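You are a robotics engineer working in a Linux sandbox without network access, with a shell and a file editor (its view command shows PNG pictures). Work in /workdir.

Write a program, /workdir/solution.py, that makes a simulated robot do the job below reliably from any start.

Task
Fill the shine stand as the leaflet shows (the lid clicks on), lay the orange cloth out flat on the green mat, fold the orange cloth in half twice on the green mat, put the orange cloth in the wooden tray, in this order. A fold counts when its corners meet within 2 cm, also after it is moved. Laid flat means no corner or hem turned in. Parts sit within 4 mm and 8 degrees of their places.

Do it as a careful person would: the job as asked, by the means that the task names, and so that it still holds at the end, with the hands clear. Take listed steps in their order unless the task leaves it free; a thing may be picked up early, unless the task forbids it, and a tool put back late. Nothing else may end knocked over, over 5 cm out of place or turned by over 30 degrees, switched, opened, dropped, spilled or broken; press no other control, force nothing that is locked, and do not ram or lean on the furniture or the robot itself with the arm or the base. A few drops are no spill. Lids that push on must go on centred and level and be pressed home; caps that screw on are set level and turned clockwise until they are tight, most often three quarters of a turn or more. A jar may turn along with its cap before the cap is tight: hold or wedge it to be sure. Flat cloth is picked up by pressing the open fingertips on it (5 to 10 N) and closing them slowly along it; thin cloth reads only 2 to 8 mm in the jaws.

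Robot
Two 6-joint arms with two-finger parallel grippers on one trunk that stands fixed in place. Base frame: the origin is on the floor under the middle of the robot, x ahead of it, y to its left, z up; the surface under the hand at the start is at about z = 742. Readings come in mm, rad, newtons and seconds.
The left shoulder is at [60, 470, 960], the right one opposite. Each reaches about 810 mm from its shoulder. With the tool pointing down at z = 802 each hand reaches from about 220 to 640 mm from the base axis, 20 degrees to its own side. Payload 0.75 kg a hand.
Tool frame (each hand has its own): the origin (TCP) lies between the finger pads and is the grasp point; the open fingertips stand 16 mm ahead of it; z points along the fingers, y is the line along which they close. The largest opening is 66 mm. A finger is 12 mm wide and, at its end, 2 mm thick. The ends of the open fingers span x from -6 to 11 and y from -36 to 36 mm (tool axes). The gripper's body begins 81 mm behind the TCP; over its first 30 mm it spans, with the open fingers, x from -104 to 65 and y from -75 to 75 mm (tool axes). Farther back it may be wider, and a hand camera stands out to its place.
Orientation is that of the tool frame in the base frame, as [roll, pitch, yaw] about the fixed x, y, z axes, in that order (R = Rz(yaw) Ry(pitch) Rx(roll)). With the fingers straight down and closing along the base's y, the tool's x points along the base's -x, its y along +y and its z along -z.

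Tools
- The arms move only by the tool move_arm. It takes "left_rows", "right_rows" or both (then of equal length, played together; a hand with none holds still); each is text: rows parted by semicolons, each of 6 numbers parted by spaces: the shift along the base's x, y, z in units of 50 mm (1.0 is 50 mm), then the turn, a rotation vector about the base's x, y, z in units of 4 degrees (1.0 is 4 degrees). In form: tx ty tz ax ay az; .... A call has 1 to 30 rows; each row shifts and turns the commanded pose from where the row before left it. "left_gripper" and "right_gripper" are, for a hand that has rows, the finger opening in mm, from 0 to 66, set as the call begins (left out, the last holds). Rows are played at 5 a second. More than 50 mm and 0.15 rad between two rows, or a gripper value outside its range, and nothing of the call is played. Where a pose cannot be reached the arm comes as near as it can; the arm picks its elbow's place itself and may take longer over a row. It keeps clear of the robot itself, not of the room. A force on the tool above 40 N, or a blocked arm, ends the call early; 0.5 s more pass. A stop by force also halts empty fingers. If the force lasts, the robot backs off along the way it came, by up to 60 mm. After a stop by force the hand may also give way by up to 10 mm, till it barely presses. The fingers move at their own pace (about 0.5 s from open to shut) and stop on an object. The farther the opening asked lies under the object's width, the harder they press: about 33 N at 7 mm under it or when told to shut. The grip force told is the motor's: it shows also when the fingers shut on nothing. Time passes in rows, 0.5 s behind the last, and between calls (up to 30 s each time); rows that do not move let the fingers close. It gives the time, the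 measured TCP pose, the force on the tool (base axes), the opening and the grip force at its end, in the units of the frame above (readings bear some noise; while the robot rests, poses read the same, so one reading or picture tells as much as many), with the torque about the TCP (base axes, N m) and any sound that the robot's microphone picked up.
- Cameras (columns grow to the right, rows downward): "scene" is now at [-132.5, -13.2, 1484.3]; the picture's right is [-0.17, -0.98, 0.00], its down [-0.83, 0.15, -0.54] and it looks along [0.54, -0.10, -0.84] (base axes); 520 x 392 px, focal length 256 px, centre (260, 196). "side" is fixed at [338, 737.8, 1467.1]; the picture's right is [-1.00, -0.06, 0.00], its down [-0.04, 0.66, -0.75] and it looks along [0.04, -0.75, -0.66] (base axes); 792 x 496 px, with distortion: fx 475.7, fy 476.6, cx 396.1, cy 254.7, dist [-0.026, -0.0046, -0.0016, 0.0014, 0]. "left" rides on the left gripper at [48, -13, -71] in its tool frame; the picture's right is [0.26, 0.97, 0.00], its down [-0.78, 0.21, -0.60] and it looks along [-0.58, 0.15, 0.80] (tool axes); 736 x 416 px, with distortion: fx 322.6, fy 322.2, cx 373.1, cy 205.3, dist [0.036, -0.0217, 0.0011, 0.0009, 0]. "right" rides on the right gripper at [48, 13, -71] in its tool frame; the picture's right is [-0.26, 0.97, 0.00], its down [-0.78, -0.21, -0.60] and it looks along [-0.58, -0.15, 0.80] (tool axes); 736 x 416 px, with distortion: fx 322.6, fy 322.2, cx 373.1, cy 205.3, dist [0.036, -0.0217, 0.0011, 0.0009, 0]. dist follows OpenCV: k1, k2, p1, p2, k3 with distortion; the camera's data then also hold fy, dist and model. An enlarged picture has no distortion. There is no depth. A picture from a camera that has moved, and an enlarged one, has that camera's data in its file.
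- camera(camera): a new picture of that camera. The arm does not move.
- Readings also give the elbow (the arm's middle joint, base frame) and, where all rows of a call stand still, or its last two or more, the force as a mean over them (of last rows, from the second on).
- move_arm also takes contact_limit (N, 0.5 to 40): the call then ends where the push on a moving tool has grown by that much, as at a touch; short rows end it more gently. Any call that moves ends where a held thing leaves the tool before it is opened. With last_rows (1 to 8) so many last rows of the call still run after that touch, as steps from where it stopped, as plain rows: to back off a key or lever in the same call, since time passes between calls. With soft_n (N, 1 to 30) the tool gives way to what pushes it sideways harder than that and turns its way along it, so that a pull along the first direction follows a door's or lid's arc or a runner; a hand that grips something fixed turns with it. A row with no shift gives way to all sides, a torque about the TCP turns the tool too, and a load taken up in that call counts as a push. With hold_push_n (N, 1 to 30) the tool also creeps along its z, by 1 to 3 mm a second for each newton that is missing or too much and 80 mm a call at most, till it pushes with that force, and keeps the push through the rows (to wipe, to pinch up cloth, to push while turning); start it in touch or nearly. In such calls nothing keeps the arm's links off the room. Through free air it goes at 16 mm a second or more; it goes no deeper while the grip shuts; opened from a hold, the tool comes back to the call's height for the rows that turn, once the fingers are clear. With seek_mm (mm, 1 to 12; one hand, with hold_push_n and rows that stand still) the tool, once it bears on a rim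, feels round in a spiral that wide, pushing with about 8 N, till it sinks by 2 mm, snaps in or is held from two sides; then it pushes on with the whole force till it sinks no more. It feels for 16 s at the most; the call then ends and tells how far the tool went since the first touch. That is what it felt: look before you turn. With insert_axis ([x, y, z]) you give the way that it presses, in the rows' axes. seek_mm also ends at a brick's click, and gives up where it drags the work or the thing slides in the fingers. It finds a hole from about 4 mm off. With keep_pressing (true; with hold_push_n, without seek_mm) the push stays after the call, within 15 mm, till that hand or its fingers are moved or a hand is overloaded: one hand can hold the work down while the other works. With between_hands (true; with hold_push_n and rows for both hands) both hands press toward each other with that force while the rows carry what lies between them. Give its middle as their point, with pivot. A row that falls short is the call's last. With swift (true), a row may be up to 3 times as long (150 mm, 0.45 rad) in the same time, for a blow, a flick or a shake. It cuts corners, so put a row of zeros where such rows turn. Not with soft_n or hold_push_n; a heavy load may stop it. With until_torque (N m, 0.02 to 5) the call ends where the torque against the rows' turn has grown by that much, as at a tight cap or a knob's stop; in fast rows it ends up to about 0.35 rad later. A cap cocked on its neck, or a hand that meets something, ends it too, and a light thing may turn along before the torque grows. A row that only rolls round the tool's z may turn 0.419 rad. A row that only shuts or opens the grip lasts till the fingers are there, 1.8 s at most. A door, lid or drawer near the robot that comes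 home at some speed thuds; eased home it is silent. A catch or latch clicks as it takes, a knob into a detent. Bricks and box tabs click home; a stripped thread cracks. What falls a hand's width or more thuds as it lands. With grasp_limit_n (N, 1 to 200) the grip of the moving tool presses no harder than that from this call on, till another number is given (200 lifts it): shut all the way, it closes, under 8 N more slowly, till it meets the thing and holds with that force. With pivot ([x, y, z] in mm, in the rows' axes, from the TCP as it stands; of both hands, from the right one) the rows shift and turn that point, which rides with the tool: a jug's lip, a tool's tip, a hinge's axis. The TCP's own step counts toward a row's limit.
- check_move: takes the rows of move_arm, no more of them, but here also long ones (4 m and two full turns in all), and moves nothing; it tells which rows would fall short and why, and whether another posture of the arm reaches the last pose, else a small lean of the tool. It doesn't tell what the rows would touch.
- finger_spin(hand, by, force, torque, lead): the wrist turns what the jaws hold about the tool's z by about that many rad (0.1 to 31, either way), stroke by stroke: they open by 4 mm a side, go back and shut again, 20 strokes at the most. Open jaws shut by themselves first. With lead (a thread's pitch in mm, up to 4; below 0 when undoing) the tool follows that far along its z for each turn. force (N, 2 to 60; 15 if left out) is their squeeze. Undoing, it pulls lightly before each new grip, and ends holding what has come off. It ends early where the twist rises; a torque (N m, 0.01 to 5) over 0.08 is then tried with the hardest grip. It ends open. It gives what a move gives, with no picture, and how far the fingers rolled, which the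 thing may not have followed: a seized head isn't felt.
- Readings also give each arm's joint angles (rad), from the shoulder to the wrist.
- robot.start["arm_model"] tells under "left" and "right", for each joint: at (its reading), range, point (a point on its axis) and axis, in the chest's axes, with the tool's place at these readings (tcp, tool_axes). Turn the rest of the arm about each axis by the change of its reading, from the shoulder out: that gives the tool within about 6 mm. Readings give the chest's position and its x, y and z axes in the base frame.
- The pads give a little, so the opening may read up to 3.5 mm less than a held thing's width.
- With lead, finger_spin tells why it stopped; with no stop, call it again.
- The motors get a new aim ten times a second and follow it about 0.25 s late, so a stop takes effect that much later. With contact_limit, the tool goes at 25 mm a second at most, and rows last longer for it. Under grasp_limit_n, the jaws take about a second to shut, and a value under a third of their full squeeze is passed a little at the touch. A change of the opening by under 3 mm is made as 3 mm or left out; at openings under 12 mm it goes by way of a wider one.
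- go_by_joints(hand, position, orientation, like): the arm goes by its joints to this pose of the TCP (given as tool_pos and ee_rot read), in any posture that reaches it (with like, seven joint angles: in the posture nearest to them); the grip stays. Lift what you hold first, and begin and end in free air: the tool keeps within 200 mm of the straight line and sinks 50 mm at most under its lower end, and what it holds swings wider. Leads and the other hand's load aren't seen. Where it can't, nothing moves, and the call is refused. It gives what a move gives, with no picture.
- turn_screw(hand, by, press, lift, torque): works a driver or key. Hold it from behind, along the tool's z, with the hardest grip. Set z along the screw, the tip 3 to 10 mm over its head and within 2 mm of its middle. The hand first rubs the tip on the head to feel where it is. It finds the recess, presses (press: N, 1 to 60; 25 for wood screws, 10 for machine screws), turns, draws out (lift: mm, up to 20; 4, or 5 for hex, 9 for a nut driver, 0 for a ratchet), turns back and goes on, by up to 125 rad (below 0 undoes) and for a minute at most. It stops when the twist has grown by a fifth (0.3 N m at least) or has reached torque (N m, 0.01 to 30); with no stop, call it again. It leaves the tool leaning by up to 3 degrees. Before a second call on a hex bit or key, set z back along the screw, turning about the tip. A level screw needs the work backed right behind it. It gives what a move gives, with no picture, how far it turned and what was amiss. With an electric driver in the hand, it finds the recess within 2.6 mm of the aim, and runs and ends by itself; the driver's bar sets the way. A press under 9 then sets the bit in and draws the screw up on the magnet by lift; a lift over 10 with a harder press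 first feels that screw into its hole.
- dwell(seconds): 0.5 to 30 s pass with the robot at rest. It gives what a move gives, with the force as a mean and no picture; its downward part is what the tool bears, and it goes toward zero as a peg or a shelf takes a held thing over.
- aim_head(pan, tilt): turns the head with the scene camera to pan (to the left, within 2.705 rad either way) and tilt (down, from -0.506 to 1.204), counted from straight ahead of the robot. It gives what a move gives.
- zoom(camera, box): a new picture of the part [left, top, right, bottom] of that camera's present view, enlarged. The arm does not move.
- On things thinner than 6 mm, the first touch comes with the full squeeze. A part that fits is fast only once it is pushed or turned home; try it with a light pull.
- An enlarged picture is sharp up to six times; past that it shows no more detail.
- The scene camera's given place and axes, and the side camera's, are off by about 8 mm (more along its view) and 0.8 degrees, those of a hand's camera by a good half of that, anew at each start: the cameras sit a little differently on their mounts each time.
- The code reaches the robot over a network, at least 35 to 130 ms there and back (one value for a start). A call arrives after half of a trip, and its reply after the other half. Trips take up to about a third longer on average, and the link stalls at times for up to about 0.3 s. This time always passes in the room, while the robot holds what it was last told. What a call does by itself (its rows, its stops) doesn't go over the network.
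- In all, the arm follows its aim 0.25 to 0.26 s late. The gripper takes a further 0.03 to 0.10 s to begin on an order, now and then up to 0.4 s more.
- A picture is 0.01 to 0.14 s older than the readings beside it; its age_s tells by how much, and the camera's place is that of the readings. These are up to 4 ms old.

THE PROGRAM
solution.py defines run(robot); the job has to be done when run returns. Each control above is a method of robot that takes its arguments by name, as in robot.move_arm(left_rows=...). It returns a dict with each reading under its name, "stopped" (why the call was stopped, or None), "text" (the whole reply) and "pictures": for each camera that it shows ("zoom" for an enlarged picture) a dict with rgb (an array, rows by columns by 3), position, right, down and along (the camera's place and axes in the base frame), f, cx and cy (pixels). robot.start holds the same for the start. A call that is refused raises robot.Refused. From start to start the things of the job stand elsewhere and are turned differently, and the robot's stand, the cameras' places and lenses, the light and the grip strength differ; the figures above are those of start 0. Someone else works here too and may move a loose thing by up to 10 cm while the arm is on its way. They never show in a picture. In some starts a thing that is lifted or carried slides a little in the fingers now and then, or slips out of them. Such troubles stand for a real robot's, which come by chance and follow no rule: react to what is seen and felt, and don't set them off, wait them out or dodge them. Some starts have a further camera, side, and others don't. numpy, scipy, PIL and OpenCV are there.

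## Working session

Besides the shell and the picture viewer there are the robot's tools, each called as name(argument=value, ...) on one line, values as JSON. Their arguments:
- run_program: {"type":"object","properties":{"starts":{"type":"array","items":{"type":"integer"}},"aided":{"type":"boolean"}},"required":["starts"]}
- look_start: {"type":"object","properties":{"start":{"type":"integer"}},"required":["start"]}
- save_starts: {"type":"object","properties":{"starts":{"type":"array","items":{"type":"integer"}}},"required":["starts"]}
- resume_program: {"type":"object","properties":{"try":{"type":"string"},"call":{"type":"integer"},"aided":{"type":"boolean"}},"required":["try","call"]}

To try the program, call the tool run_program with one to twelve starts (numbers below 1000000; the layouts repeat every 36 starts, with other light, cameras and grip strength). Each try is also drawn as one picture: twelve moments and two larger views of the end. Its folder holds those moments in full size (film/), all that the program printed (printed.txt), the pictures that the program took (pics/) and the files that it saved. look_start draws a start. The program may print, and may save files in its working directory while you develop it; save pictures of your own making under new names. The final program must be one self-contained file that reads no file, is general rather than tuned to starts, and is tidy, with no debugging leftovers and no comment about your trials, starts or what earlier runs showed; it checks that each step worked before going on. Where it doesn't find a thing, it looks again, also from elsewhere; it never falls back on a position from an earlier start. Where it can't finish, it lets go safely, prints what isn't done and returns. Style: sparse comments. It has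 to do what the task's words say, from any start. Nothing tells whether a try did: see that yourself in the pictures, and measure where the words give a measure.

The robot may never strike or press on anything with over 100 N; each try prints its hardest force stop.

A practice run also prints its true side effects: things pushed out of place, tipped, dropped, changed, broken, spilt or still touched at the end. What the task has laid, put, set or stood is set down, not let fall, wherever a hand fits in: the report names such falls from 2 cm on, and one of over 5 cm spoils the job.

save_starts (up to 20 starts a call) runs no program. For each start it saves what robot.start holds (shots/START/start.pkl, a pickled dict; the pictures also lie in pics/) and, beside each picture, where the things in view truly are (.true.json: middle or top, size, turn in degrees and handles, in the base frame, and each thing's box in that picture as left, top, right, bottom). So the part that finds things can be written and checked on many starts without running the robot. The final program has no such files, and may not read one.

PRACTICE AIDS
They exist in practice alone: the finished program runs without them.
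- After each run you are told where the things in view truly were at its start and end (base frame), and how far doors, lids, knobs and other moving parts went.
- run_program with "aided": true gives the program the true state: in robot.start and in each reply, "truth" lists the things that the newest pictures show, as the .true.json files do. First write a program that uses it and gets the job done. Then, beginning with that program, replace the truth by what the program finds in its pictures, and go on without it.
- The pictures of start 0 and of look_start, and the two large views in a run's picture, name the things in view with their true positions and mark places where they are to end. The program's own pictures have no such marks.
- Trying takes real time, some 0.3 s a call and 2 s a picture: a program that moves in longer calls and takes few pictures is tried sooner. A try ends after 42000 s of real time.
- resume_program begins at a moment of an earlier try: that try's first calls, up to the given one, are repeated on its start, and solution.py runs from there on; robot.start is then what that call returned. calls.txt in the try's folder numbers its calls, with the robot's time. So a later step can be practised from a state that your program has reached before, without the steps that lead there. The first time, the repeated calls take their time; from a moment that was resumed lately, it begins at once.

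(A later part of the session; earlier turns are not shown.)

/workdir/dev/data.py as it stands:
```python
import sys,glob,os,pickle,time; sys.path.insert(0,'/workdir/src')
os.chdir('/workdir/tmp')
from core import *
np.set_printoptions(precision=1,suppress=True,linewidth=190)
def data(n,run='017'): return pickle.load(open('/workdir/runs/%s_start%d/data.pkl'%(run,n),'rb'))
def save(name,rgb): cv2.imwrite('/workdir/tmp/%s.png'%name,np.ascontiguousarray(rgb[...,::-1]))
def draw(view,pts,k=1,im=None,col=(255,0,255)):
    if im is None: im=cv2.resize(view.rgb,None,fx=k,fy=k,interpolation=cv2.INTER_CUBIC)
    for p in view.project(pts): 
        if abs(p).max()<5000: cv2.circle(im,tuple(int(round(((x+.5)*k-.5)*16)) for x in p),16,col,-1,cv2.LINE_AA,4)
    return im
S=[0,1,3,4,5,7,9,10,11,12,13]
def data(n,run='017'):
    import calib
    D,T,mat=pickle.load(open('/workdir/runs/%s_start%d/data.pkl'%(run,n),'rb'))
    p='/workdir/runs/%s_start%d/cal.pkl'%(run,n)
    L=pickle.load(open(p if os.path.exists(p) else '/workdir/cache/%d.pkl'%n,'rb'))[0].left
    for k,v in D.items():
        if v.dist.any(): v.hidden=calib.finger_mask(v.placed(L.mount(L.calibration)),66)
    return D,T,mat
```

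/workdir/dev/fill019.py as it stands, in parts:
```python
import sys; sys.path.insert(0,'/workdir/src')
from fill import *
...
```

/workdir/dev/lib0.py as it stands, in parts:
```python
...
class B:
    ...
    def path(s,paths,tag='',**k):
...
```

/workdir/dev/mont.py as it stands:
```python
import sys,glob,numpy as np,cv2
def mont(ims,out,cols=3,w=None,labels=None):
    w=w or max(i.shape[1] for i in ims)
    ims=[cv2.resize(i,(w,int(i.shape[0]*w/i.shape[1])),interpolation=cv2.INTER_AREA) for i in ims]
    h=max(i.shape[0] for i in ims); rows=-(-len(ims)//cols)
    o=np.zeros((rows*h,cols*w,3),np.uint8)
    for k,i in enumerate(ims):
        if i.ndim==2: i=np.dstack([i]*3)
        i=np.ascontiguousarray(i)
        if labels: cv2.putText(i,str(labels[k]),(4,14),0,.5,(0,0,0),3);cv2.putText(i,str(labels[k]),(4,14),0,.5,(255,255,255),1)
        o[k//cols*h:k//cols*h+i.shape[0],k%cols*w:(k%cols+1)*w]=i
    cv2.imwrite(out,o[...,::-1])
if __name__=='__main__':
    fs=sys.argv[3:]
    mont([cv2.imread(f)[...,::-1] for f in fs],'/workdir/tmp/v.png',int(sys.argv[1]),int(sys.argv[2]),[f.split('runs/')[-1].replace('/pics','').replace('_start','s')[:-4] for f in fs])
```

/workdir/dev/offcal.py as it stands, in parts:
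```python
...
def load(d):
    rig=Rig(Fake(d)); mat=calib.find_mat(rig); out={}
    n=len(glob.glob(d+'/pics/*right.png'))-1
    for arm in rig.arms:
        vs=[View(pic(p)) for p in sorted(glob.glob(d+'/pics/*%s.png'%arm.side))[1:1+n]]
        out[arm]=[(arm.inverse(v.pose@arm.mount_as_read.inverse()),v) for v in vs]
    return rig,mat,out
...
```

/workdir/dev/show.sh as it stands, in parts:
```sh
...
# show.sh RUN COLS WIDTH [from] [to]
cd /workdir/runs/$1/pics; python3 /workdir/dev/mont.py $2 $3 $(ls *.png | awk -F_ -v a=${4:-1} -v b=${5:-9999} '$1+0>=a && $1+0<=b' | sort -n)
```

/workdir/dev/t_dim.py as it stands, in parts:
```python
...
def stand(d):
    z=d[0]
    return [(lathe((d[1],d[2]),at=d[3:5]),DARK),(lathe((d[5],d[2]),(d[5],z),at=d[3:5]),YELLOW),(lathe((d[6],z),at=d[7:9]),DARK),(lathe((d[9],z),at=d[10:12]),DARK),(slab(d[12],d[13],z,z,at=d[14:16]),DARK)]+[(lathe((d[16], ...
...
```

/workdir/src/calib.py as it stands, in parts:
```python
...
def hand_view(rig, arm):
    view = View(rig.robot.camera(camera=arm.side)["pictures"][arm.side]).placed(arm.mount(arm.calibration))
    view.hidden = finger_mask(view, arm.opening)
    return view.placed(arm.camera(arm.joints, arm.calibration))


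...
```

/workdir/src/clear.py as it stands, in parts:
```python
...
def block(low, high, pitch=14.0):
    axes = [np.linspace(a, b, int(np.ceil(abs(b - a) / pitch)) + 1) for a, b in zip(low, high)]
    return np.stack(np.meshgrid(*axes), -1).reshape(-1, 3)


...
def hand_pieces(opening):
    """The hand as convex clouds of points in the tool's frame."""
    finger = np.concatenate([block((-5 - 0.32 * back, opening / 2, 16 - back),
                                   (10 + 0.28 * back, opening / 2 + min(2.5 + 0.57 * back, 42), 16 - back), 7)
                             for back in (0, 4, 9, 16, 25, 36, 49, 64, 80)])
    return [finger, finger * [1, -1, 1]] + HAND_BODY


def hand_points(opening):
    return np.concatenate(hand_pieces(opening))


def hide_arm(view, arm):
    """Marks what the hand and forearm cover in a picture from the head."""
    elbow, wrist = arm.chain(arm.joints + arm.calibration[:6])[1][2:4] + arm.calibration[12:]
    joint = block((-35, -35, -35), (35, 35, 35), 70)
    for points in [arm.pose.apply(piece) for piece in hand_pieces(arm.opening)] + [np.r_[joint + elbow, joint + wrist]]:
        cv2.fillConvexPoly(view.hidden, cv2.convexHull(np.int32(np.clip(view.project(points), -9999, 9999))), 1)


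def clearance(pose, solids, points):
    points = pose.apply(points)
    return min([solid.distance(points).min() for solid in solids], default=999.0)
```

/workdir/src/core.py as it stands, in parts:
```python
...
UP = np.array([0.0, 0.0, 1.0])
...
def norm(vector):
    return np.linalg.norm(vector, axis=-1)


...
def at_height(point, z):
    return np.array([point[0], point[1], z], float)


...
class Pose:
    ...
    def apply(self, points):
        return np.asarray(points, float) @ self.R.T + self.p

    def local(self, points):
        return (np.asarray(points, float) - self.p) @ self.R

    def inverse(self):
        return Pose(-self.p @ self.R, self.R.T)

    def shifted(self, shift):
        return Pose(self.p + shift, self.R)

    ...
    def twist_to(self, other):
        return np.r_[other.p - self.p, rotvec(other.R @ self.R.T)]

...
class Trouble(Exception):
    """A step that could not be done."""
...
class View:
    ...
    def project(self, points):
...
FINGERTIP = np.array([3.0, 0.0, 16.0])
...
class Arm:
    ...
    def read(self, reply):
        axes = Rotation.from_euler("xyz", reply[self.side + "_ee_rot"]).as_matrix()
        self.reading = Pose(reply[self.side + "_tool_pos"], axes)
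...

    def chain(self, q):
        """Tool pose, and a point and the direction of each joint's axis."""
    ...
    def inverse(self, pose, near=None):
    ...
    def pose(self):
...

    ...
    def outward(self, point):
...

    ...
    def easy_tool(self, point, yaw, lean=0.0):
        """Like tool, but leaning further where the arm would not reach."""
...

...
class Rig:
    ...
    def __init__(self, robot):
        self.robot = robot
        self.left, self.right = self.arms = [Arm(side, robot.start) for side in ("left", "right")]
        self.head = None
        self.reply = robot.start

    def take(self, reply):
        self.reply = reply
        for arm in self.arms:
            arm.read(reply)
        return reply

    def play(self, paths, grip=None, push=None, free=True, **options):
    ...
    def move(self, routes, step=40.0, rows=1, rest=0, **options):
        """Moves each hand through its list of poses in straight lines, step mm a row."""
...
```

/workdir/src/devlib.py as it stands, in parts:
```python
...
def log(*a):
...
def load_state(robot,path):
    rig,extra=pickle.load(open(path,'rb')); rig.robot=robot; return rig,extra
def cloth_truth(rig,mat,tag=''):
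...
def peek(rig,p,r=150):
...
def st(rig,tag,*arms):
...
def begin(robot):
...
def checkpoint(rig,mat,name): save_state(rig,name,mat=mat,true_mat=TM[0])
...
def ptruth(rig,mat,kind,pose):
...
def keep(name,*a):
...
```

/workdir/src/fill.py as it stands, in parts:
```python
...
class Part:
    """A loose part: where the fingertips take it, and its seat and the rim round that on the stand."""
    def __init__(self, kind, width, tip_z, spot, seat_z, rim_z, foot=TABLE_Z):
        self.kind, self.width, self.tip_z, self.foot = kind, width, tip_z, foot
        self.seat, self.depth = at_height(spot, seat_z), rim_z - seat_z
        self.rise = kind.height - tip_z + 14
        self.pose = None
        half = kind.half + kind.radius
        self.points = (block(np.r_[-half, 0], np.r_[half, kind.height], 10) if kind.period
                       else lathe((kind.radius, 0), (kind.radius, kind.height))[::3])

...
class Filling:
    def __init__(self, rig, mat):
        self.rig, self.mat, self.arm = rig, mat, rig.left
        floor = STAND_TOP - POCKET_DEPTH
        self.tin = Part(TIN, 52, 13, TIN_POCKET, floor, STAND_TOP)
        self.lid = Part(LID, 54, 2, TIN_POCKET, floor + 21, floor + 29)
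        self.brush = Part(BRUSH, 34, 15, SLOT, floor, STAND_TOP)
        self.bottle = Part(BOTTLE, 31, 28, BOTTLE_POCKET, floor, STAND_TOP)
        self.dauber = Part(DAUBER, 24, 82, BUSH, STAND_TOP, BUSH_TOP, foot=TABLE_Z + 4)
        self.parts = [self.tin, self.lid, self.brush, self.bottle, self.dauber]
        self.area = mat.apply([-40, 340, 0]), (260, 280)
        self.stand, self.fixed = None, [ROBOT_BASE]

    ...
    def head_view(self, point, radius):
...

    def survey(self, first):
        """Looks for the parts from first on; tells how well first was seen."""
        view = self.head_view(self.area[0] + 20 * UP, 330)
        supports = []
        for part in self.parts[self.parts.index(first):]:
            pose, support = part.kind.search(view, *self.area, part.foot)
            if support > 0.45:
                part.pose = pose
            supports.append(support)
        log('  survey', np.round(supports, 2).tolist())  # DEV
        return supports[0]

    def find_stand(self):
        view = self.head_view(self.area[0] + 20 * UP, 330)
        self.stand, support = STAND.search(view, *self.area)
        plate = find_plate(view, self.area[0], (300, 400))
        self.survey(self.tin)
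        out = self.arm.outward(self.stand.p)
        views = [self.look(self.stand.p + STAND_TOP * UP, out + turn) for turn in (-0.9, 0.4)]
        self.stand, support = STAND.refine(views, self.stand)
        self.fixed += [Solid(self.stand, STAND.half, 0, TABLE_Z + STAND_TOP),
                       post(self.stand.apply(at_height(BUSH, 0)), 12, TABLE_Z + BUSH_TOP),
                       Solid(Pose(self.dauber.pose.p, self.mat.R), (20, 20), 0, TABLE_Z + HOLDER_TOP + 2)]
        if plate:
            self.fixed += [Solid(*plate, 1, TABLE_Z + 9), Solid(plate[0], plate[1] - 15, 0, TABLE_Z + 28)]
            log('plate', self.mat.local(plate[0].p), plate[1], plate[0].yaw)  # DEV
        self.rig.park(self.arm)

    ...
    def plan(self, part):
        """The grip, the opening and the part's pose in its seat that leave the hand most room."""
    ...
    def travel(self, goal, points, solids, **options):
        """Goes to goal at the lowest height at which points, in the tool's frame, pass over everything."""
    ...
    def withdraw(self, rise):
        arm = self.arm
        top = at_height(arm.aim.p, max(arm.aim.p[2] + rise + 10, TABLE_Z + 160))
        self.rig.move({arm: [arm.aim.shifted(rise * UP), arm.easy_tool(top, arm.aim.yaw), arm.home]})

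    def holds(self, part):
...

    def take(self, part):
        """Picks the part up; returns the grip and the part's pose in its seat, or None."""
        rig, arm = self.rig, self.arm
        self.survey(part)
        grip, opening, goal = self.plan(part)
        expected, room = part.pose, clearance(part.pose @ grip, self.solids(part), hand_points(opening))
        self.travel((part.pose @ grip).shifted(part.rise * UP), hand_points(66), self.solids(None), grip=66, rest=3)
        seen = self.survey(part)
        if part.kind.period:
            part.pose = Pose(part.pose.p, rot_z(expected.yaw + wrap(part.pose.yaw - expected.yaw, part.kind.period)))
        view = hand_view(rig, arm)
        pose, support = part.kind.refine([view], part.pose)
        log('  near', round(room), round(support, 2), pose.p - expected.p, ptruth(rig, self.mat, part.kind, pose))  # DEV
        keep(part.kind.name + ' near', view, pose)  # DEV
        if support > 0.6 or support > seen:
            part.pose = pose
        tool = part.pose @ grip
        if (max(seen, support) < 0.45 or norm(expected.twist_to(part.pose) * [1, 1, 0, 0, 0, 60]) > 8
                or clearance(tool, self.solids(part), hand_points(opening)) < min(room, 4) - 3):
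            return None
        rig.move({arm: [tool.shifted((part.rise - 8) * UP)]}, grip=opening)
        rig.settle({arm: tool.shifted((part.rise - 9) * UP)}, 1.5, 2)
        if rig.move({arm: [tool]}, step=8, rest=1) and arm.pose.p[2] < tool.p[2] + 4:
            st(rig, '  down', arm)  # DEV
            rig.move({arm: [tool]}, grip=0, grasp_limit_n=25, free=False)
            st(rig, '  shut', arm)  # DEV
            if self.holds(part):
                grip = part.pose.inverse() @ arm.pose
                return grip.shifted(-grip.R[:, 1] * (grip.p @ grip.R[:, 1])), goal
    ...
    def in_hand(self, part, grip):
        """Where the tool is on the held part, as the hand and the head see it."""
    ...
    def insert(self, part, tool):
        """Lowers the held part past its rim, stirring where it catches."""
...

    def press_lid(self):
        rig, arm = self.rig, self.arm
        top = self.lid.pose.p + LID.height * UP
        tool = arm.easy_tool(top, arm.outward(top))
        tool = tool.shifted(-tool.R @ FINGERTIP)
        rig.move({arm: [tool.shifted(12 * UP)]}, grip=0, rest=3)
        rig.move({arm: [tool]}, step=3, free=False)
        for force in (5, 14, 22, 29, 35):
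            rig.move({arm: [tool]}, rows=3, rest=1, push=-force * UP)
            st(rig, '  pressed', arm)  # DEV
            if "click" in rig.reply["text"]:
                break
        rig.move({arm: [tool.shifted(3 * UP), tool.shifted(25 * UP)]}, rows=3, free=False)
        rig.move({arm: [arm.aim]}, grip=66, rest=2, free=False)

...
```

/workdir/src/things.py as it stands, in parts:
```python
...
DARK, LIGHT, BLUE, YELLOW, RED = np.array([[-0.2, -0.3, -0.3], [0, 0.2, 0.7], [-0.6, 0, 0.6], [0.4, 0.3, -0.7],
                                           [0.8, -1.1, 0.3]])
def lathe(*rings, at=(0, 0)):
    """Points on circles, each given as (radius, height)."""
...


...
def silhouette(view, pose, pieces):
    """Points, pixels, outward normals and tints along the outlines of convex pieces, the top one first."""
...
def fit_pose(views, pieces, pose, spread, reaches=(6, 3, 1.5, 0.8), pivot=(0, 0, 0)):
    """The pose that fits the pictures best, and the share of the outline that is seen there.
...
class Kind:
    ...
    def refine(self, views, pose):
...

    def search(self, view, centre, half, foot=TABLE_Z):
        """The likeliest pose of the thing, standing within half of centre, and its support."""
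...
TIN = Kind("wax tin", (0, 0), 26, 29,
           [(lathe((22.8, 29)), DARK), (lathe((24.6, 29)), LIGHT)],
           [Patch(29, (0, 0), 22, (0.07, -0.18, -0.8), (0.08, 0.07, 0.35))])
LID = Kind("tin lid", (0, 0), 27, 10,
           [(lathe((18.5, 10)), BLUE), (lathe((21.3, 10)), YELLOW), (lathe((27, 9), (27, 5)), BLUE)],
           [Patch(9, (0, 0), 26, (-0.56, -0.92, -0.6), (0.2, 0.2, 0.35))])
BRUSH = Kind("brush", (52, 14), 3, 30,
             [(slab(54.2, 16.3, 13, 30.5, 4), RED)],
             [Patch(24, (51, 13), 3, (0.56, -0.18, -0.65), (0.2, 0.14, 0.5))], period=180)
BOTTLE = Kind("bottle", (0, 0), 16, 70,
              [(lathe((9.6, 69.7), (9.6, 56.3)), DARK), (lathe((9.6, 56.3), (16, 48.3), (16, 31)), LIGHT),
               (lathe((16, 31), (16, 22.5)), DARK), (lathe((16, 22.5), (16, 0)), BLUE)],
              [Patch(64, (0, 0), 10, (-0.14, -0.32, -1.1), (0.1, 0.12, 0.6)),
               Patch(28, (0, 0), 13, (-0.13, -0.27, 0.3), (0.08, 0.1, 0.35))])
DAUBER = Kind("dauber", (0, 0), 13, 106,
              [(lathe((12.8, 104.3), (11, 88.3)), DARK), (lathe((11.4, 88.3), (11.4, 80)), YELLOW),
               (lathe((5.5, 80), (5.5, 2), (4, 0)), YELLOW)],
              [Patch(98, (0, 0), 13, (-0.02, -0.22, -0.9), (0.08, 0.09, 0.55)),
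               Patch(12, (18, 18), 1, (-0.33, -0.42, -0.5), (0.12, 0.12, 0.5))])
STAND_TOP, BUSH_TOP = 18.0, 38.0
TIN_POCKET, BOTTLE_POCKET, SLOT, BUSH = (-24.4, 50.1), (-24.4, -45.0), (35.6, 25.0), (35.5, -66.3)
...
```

```bash
cd /workdir; cat runs/022_start0/log.txt; cat runs/022_start12/log.txt; cat runs/022_start0/printed.txt | head -30
```

```text
  survey [0.71, 0.67, 1.0, 0.97, 0.71]
plate [-41.3 615.5  -2. ] [150.1  96.8] 0.01281980626153123
  survey [0.72, 0.67, 1.0, 0.95, 0.72]
plan wax tin 16.4 [  0.  -75.  -14.5]
  survey [0.58, 0.0, 1.0, 0.0, 0.0]
  near 15 0.92 [ -4.2 -57.1   0. ] TRUE -0.8 -0.6 -0.5 t0
  survey [0.8, 0.67, 1.0, 0.96, 0.7]
plan wax tin 16.8 [  0.  -45.  -14.5]
  survey [0.15, 0.0, 0.81, 0.97, 0.0]
  near 27 0.49 [-0.2 -0.4  0. ] TRUE -0.2 -0.1 -0.5 t0
  down 24 l -0.6 -1.4 1.5 F1 -2 2 o65.9
  shut 25 l -0.2 -0.4 0.8 F1 -1 7 o50.3
  in hand 0.71 [-0.1  0.3 -0.1] [-0.2 -0.9  0. ] TRUE -0.0 -0.6 -0.0 t1
  over 33 l -0.4 2.0 -1.6 F2 -1 0 o50.3
  rim 34 l -1.3 0.8 2.2 F-1 2 4 o50.7
  stir 35 l 0.3 -0.9 -0.7 F4 -2 -3 o50.3
  seated 36 l -0.5 -0.2 0.4 F-3 0 6 o50.7
  placed 0.76 [ 1.2 -0.7 -0.  -0.  -1.3 -0. ] TRUE -0.0 -0.7 -0.5 t0
  survey [0.67, 1.0, 0.97, 0.72]
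plan tin lid 6.0 [ -8.  60. -15.]
  survey [0.71, 1.0, 0.97, 0.65]
  near 6 0.87 [1. 1. 0.] TRUE -0.2 -0.4 0.0 t0
  down 50 l -1.0 0.6 -1.4 F0 2 3 o65.5
  shut 51 l -1.4 -0.2 -1.7 F-1 0 2 o52.6
  in hand 0.84 [0.  0.3 0.7] [-0.1 -0.3 -0.1] TRUE -0.6 -0.7 0.6 t0
  over 57 l -0.2 -0.1 -0.1 F1 -1 2 o52.6
  rim 58 l -0.7 0.4 -0.4 F1 0 2 o52.6
  seated 59 l 0.1 0.4 0.9 F0 0 8 o52.6
  pressed 65 l -1.5 -0.7 2.0 F-1 0 12 o0.0
  pressed 66 l -1.6 -0.6 2.0 F-1 0 18 o0.0
TEXT 67 heard: snap
  pressed 67 l -1.6 -0.1 0.9 F3 -1 27 o0.0
  pressed 68 l -1.7 -0.0 1.0 F0 0 28 o0.0
  pressed 69 l -1.6 -0.0 1.0 F4 -1 35 o0.0
  placed 0.82 [-1.3  0.6 -0.4 -0.2 -0.4 -0. ] TRUE -2.2 -0.0 0.0 t0
  survey [1.0, 0.96, 0.68]
plan brush 7.9 [ -22.  -122.8  -89.5]
  survey [0.53, 0.94, 0.0]
  near 65 0.37 [ -7.5 -10.8   0. ] TRUE 7.2 10.7 0.0 t0
  survey [1.0, 0.95, 0.74]
plan brush 7.9 [ -22.  -122.8  -89.5]
  survey [0.43, 0.92, 0.0]
  near 65 0.51 [0.2 0.5 0. ] TRUE -0.6 -0.6 0.0 t0
  down 85 l -0.8 -0.5 0.2 F0 0 2 o47.6
  shut 86 l -0.8 -0.7 -0.0 F0 0 5 o33.9
  in hand 0.8 [-0.6  0.4  0.8] [-0.6 -0.9  0.3] TRUE -0.6 -1.0 0.2 t1
  over 94 l -1.5 0.4 -1.1 F1 1 2 o33.9
  rim 95 l -0.7 -0.2 3.0 F-5 2 7 o33.9
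  stir 96 l 0.1 -0.3 -0.7 F12 -6 -3 o33.9
  seated 97 l -0.3 1.2 -0.6 F-3 2 4 o33.9
  placed 0.64 [-1.3 -0.1  0.7  0.7 -0.   0.1] TRUE -1.1 -0.7 0.0 t0
  survey [0.97, 0.71]
plan bottle 16.8 [  0.  -15.  -29.5]
  survey [0.99, 0.74]
  near 15 1.0 [-0.4 -0.1  0. ] TRUE -0.1 0.2 0.0 t0
  down 111 l 0.5 0.7 -0.2 F1 0 2 o44.9
  shut 112 l 1.0 1.1 -0.3 F2 0 6 o30.0
  in hand 0.97 [-0.7  0.2  0.5] [ 0.3 -0.1 -0. ] TRUE -0.9 -0.8 0.4 t0
  over 120 l 1.1 0.6 -0.0 F4 -2 -1 o30.0
  rim 121 l -0.9 1.3 -2.4 F1 -1 1 o30.0
  seated 122 l -0.8 1.7 -0.6 F1 1 7 o30.0
  placed 0.81 [-0.6  0.4 -0.7 -0.4  0.1  0. ] TRUE -1.3 0.4 0.0 t0
  survey [0.72]
plan dauber 15.7 [  8.  -15.  -29.5]
  survey [0.68]
  near 56 0.71 [0.1 0.2 0. ] TRUE -0.1 -0.4 0.0 t0
  down 135 l 0.6 -0.0 -0.4 F1 0 2 o37.4
  shut 136 l 0.2 -0.3 -1.9 F-1 1 4 o22.6
  in hand 0.48 [-0.   0.1  0.9] [-0.  -0.9 -0. ] TRUE -0.0 -0.6 0.7 t1
  over 144 l -0.4 0.5 -0.5 F-3 2 -1 o22.6
  rim 145 l -1.9 -0.1 -4.2 F2 0 2 o22.6
  seated 146 l -3.3 1.3 -10.7 F-6 5 1 o22.6
  placed 0.19 [-12.3  -3.8   3.1  -3.6   3.6   0. ] TRUE -2.3 0.5 -10.0 t4
state filled at call 153
  survey [0.83, 0.97, 1.0, 0.99, 0.68]
plate [-41.4 615.   -2. ] [ 95. 150.] 1.5707963267948966
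  survey [0.83, 0.96, 1.0, 0.99, 0.66]
plan wax tin 16.8 [  0.  -60.  -30.2]
  survey [0.0, 0.95, 0.0, 0.98, 0.0]
  near 21 0.36 [-0.4  1.   0. ] TRUE 0.1 -1.0 -0.5 t0
  survey [0.83, 0.97, 1.0, 0.99, 0.66]
plan wax tin 16.8 [  0.  -60.  -30.2]
  survey [0.17, 0.94, 0.0, 0.98, 0.0]
  near 21 0.36 [-0.5  1.1  0. ] TRUE 0.2 -1.2 -0.5 t0
  survey [0.83, 0.97, 1.0, 0.99, 0.66]
plan wax tin 16.8 [  0.  -60.  -30.2]
  survey [0.2, 0.95, 0.0, 0.98, 0.0]
  near 21 0.36 [-0.3  1.1  0. ] TRUE 0.0 -1.1 -0.5 t0
state filled at call 29
```

```bash
cd /workdir; cat > dev/t_k.py <<'E'
import sys; sys.path.insert(0,'/workdir/dev')
from data import *
from things import *
from mont import mont
KINDS={k.name:k for k in (TIN,LID,BRUSH,BOTTLE,DAUBER)}
def crop(view,pose,kind,pieces=None):
    pts=silhouette(view,pose,pieces or kind.pieces)[0]
    im=draw(view,pose.apply(pts),2)
    allp=view.project(pose.apply(np.concatenate([p for p,_ in kind.pieces])))*2
    c=(allp.max(0)+allp.min(0))/2; h=int(np.ptp(allp,axis=0).max()*.7)
    return cv2.getRectSubPix(im,(2*h,2*h),tuple(map(float,c)))
if __name__=='__main__':
    ims=[];lab=[]
    for f in sys.argv[2:]:
        a=pickle.load(open('/workdir/'+f,'rb')); n=os.path.basename(f)[4:-4]; kind=KINDS[n.rsplit(' ',1)[0]]
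        if n.endswith('near'): vs,pose=[a[0]],a[1]
        elif n.endswith('held'): vs,pose=a[0],a[1]@a[3]@a[2].inverse()
        else: vs,pose=a[:2]
        for v in vs: ims.append(crop(v,pose,kind)); lab.append(f[5:].replace('_start','s')[:-4])
    mont(ims,'/workdir/tmp/v.png',int(sys.argv[1]),320,lab)
E
python3 dev/t_k.py 4 runs/022_start0/k0[1-4]* runs/022_start12/k01* runs/022_start0/k1[5-7]*
```

```text
(no output)
```

View /workdir/tmp/v.png

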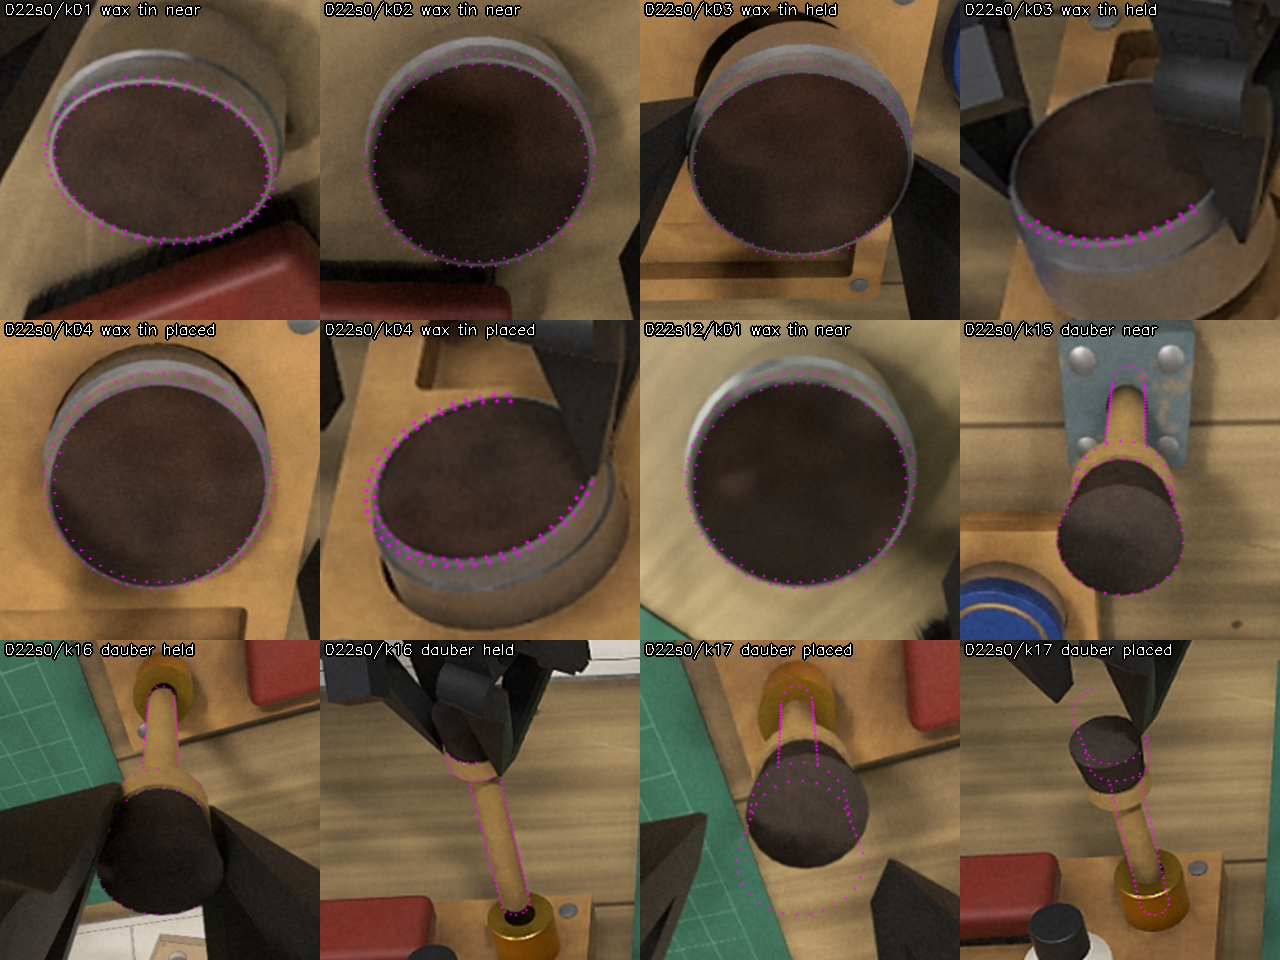

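```bash
cd /workdir; ls start0/pics; python3 - <<'E'
import json,glob
for f in glob.glob('/workdir/shots/0/pics/*scene*.true.json')+glob.glob('/workdir/shots/0/*scene*.true.json'):
    for t in json.load(open(f)): print(t)
E
python3 dev/mont.py 2 800 start0/pics/000_side.png start0/pics/000_left.png $(ls runs/022_start0/pics/*.png | tail -1) start0/pics/000_scene.png
```

```text
000_left.json
000_left.png
000_right.json
000_right.png
000_scene.json
000_scene.png
000_side.json
000_side.png
time_s
things
```

View /workdir/tmp/v.png

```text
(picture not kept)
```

```bash
cd /workdir; python3 - <<'E'
import re
p='src/things.py'; s=open(p).read()
s=s.replace("[(lathe((22.8, 29)), DARK), (lathe((24.6, 29)), LIGHT)]","[(lathe((22.8, 29)), DARK)]")
open(p,'w').write(s)
p='src/core.py'; s=open(p).read()
s=s.replace("""        self.reply = robot.start

    def take(self, reply):
        self.reply = reply
""","""        self.reply = robot.start
        self.snaps = 0

    def take(self, reply):
        self.reply = reply
        self.snaps += any(line.startswith("heard") and ("snap" in line or "click" in line)
                          for line in reply["text"].splitlines())
""")
open(p,'w').write(s)
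p='src/clear.py'; s=open(p).read()
s=s.replace('''    """Marks what the hand and forearm cover in a picture from the head."""
    elbow, wrist = arm.chain(arm.joints + arm.calibration[:6])[1][2:4] + arm.calibration[12:]
    joint = block((-35, -35, -35), (35, 35, 35), 70)
    for points in [arm.pose.apply(piece) for piece in hand_pieces(arm.opening)] + [np.r_[joint + elbow, joint + wrist]]:
''','''    """Marks what the arm covers in a picture from the head."""
    shoulder, elbow, wrist = (block(point - 35, point + 35, 70) + arm.calibration[12:]
                              for point in arm.chain(arm.joints + arm.calibration[:6])[1][1:4])
    links = [np.r_[shoulder, elbow], np.r_[elbow, wrist]]
    for points in links + [arm.pose.apply(piece) for piece in hand_pieces(arm.opening)]:
''')
open(p,'w').write(s)
p='src/devlib.py'; s=open(p).read()
s=s.replace("rig,extra=pickle.load(open(path,'rb')); rig.robot=robot; return","rig,extra=pickle.load(open(path,'rb')); rig.robot=robot; rig.snaps=0; return")
open(p,'w').write(s)

p='src/fill.py'; s=open(p).read()
s=s.replace("Part(DAUBER, 24, 82, BUSH, STAND_TOP, BUSH_TOP","Part(DAUBER, 24, 82, BUSH, floor, BUSH_TOP")
a=s.index("    def survey(self, first):"); b=s.index("    def find_stand")
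s=s[:a]+'''    def survey(self, first):
        """Looks for the parts from first on."""
        for centre, half in (self.area, (self.area[0], (330, 400))):
            view = self.head_view(centre + 20 * UP, half[1] + 50)
            found = {part: part.kind.search(view, centre, half, part.foot)
                     for part in self.parts[self.parts.index(first):]}
            log('  survey', np.round([f[1] for f in found.values()], 2).tolist())  # DEV
            for part, (pose, support) in found.items():
                if support > 0.5:
                    part.pose = pose
            if found[first][1] > 0.5:
                return
        keep('lost', view)  # DEV
        raise Trouble("the %s was not found" % first.kind.name)

'''+s[b:]
a=s.index("    def take(self, part):"); b=s.index("        rig.move({arm: [tool.shifted((part.rise - 8)")
s=s[:a]+'''    def take(self, part):
        """Picks the part up; returns the grip and the part's pose in its seat, or None."""
        rig, arm = self.rig, self.arm
        self.survey(part)
        grip, opening, goal = self.plan(part)
        expected, solids = part.pose, self.solids(part)
        if not self.travel((expected @ grip).shifted(part.rise * UP), hand_points(66), self.solids(None), grip=66, rest=3):
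            return None
        view = hand_view(rig, arm)
        pose, support = part.kind.refine([view], expected)
        log('  near', round(clearance(expected @ grip, solids, hand_points(opening))), round(support, 2), pose.p - expected.p, ptruth(rig, self.mat, part.kind, pose))  # DEV
        keep(part.kind.name + ' near', view, pose)  # DEV
        if support > 0.45 and norm(expected.twist_to(pose) * [1, 1, 0, 0, 0, 60]) < 5:
            part.pose = pose
        elif part.doubted is None or norm(part.doubted - expected.p) > 2:
            part.doubted = expected.p
            return None
        tool = part.pose @ grip
'''+s[b:]
s=s.replace("        self.pose = None\n","        self.pose = self.doubted = None\n")
a=s.index("    def press_lid(self):")
s=s[:a]+'''    def press_lid(self, snaps):
        """Presses on the lid with the shut fingertips until it clicks."""
        rig, arm = self.rig, self.arm
        top = self.lid.pose.p + LID.height * UP
        tool = arm.easy_tool(top, arm.outward(top))
        tool = tool.shifted(-tool.R @ FINGERTIP)
        rig.move({arm: [tool.shifted(12 * UP)]}, grip=0, rest=3)
        rig.move({arm: [tool.shifted(1.5 * UP)]}, step=3, free=False)
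        for force in (8, 16, 23, 29, 34, 38):
            if not rig.move({arm: [arm.aim]}, rows=3, rest=1, push=-force * UP) or rig.snaps > snaps:
                break
        st(rig, '  pressed %d' % force, arm)  # DEV
        rig.move({arm: [tool.shifted(3 * UP), tool.shifted(25 * UP)]}, rows=3, free=False)
        rig.move({arm: [arm.aim]}, grip=66, rest=2, free=False)

    def sits(self, part, goal, views):
        """Whether the pictures show the part in its seat."""
        lean = 0.07 if part is self.dauber else 0.02
        pose, support = fit_pose(views, part.kind.pieces, goal, [1.5, 1.5, 1.5, lean, lean, 0.02 if part.kind.period else 0])
        middle = part.kind.height / 2 * UP
        log('  placed', round(support, 2), pose.apply(middle) - goal.apply(middle), goal.twist_to(pose)[3:] * 57, ptruth(self.rig, self.mat, part.kind, goal))  # DEV
        keep(part.kind.name + ' placed', views, pose)  # DEV
        part.pose = Pose(at_height(pose.apply(middle), goal.p[2]), goal.R)
        return support > 0.4 and norm(pose.apply(middle) - goal.apply(middle)) < 4.5 and norm(goal.twist_to(pose)[3:]) < 0.13

    def put(self, part):
        rig, arm = self.rig, self.arm
        taken = self.take(part)
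        if not taken:
            self.withdraw(part.rise)
            return False
        (grip, goal), snaps = taken, rig.snaps
        points = np.r_[hand_points(part.width), grip.local(part.points)]
        if rig.move({arm: [arm.aim.shifted((36 if part is self.dauber else 12) * UP)]}, step=8, free=False):
            self.travel((goal @ grip).shifted((part.depth + 12) * UP), points, self.solids(part), rest=3)
        for _ in range(4):
            if not self.holds(part):
                self.withdraw(30)
                return False
            grip = self.in_hand(part, grip)
            if self.insert(part, goal @ grip):
                break
            peek(rig, goal.p + 25 * UP, 90)  # DEV
            rig.move({arm: [(goal @ grip).shifted((part.depth + 12) * UP)]}, step=5, rest=3, free=False)
        rig.move({arm: [arm.pose]}, rows=2, free=False)
        rig.move({arm: [arm.aim]}, grip=min(66, part.width + 10), free=False)
        rig.move({arm: [arm.aim.shifted(part.rise * UP)]}, step=12, rest=3, free=False)
        part.pose = goal
        if part is self.lid:
            self.press_lid(snaps)
        view = hand_view(rig, arm)
        self.withdraw(20)
        return self.sits(part, goal, [view, self.head_view(goal.p + 30 * UP, 140)]) and (part is not self.lid or rig.snaps > snaps)
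'''
s=s.replace("arm.easy_tool(top, arm.aim.yaw), arm.home]})","arm.easy_tool(top, arm.aim.yaw), arm.home]}, free=False)")
open(p,'w').write(s)
E
cat dev/t_s.py; python3 dev/t_s.py 2>&1 | tail -15
cat > solution.py <<'E'
import sys; sys.path.insert(0,'/workdir/src')
from fill import *
def run(robot):
    rig,mat=begin(robot); f=Filling(rig,mat); f.find_stand()
    try:
        for p in f.parts:
            if not any(f.put(p) for _ in range(4)): raise Trouble('not put '+p.kind.name)
        log('ALL FILLED')
    except Trouble as e: log('TROUBLE',e)
    rig.head_view(f.stand.p+30*UP,250)
    checkpoint(rig,mat,'filled')
E
```

```text
from data import *
from things import *
K={'small wax tin':TIN,'blue tin lid':LID,'white lotion bottle':BOTTLE,'dauber':DAUBER,'red shine brush':BRUSH,'stand':STAND,'tray':TRAY}
for cam in ('head','h0'):
 for name,k in K.items():
  out=[]; t=time.time()
  if cam!='head' and k is TRAY: continue
  for n in S:
    D,T,mat=data(n); T['stand']={'p':mat.apply([25.5,325,0])}; T['tray']={'p':mat.apply([-30,-350,0])}
    if k is TRAY: p,s=k.search(D['tray'],mat.apply([0,-380,0]),(220,200))
    else: p,s=k.search(D[cam],mat.apply([-60,350,0]),(240,260),744 if k is DAUBER else 740)
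    out.append('--' if p is None else '%.1f/%.2f'%(norm((p.p-T[name]['p'])[:2]),s))
  print(cam,'%-12s'%k.name,*out,'%.1fs'%((time.time()-t)/11))
head wax tin      2.8/1.00 0.5/1.00 0.7/1.00 0.6/0.70 0.6/1.00 0.8/1.00 0.7/1.00 0.7/1.00 1.2/1.00 0.3/1.00 0.5/1.00 0.1s
head tin lid      5.3/0.62 0.8/0.95 0.3/1.00 0.6/1.00 1.3/0.95 0.6/0.99 0.7/1.00 0.3/1.00 0.6/1.00 0.7/0.91 0.5/1.00 0.1s
head bottle       3.2/0.98 0.3/0.94 0.1/0.90 0.4/0.99 0.6/1.00 0.6/0.98 0.7/0.91 0.2/0.98 0.5/0.99 0.3/0.99 0.3/0.99 0.1s
head dauber       4.1/0.70 0.2/0.69 0.2/0.65 0.7/0.60 0.0/0.71 0.1/0.73 0.0/0.72 0.3/0.68 0.1/0.68 0.2/0.73 0.1/0.70 0.1s
head brush        3.3/1.00 0.6/1.00 0.5/1.00 0.1/1.00 0.7/1.00 0.7/1.00 0.4/0.99 0.3/1.00 0.4/1.00 0.4/1.00 0.0/1.00 0.2s
head shine stand  4.8/0.90 0.2/0.86 0.3/0.89 0.2/0.86 0.1/0.88 0.2/0.90 0.1/0.91 0.3/0.91 0.3/0.87 0.1/0.86 0.1/0.88 0.5s
head wooden tray  5.6/0.99 0.2/1.00 0.5/0.79 0.1/1.00 0.3/1.00 0.5/0.98 0.4/0.97 0.6/0.70 0.5/0.88 0.8/0.80 0.5/0.96 0.4s
h0 wax tin      0.2/1.00 249.0/0.45 216.8/0.38 0.7/0.79 241.9/0.43 139.7/0.51 199.9/0.34 231.9/0.49 232.4/0.36 159.6/0.34 125.1/0.31 0.1s
h0 tin lid      133.0/0.17 0.7/1.00 0.6/1.00 0.8/1.00 0.9/0.98 -- 0.3/1.00 0.8/1.00 0.7/1.00 0.1/1.00 0.8/1.00 0.1s
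h0 bottle       0.7/0.94 0.2/0.98 0.2/0.89 0.4/1.00 0.2/1.00 108.2/0.13 1.3/0.94 0.2/0.98 0.7/0.97 0.4/0.91 0.8/0.98 0.1s
h0 dauber       0.5/0.73 0.8/0.78 0.2/0.81 0.3/0.69 0.6/0.78 11.9/0.55 0.3/0.80 0.6/0.78 0.3/0.78 0.7/0.73 0.7/0.81 0.1s
h0 brush        -- -- 1.1/1.00 1.3/1.00 31.8/0.00 -- 12.9/0.71 1.1/1.00 0.9/1.00 1.0/1.00 29.0/0.41 0.2s
h0 shine stand  0.1/0.83 1.0/0.81 0.6/0.85 0.7/0.81 2.0/0.81 279.6/0.11 0.8/0.83 1.1/0.82 0.6/0.81 1.0/0.92 1.2/0.84 0.5s
```

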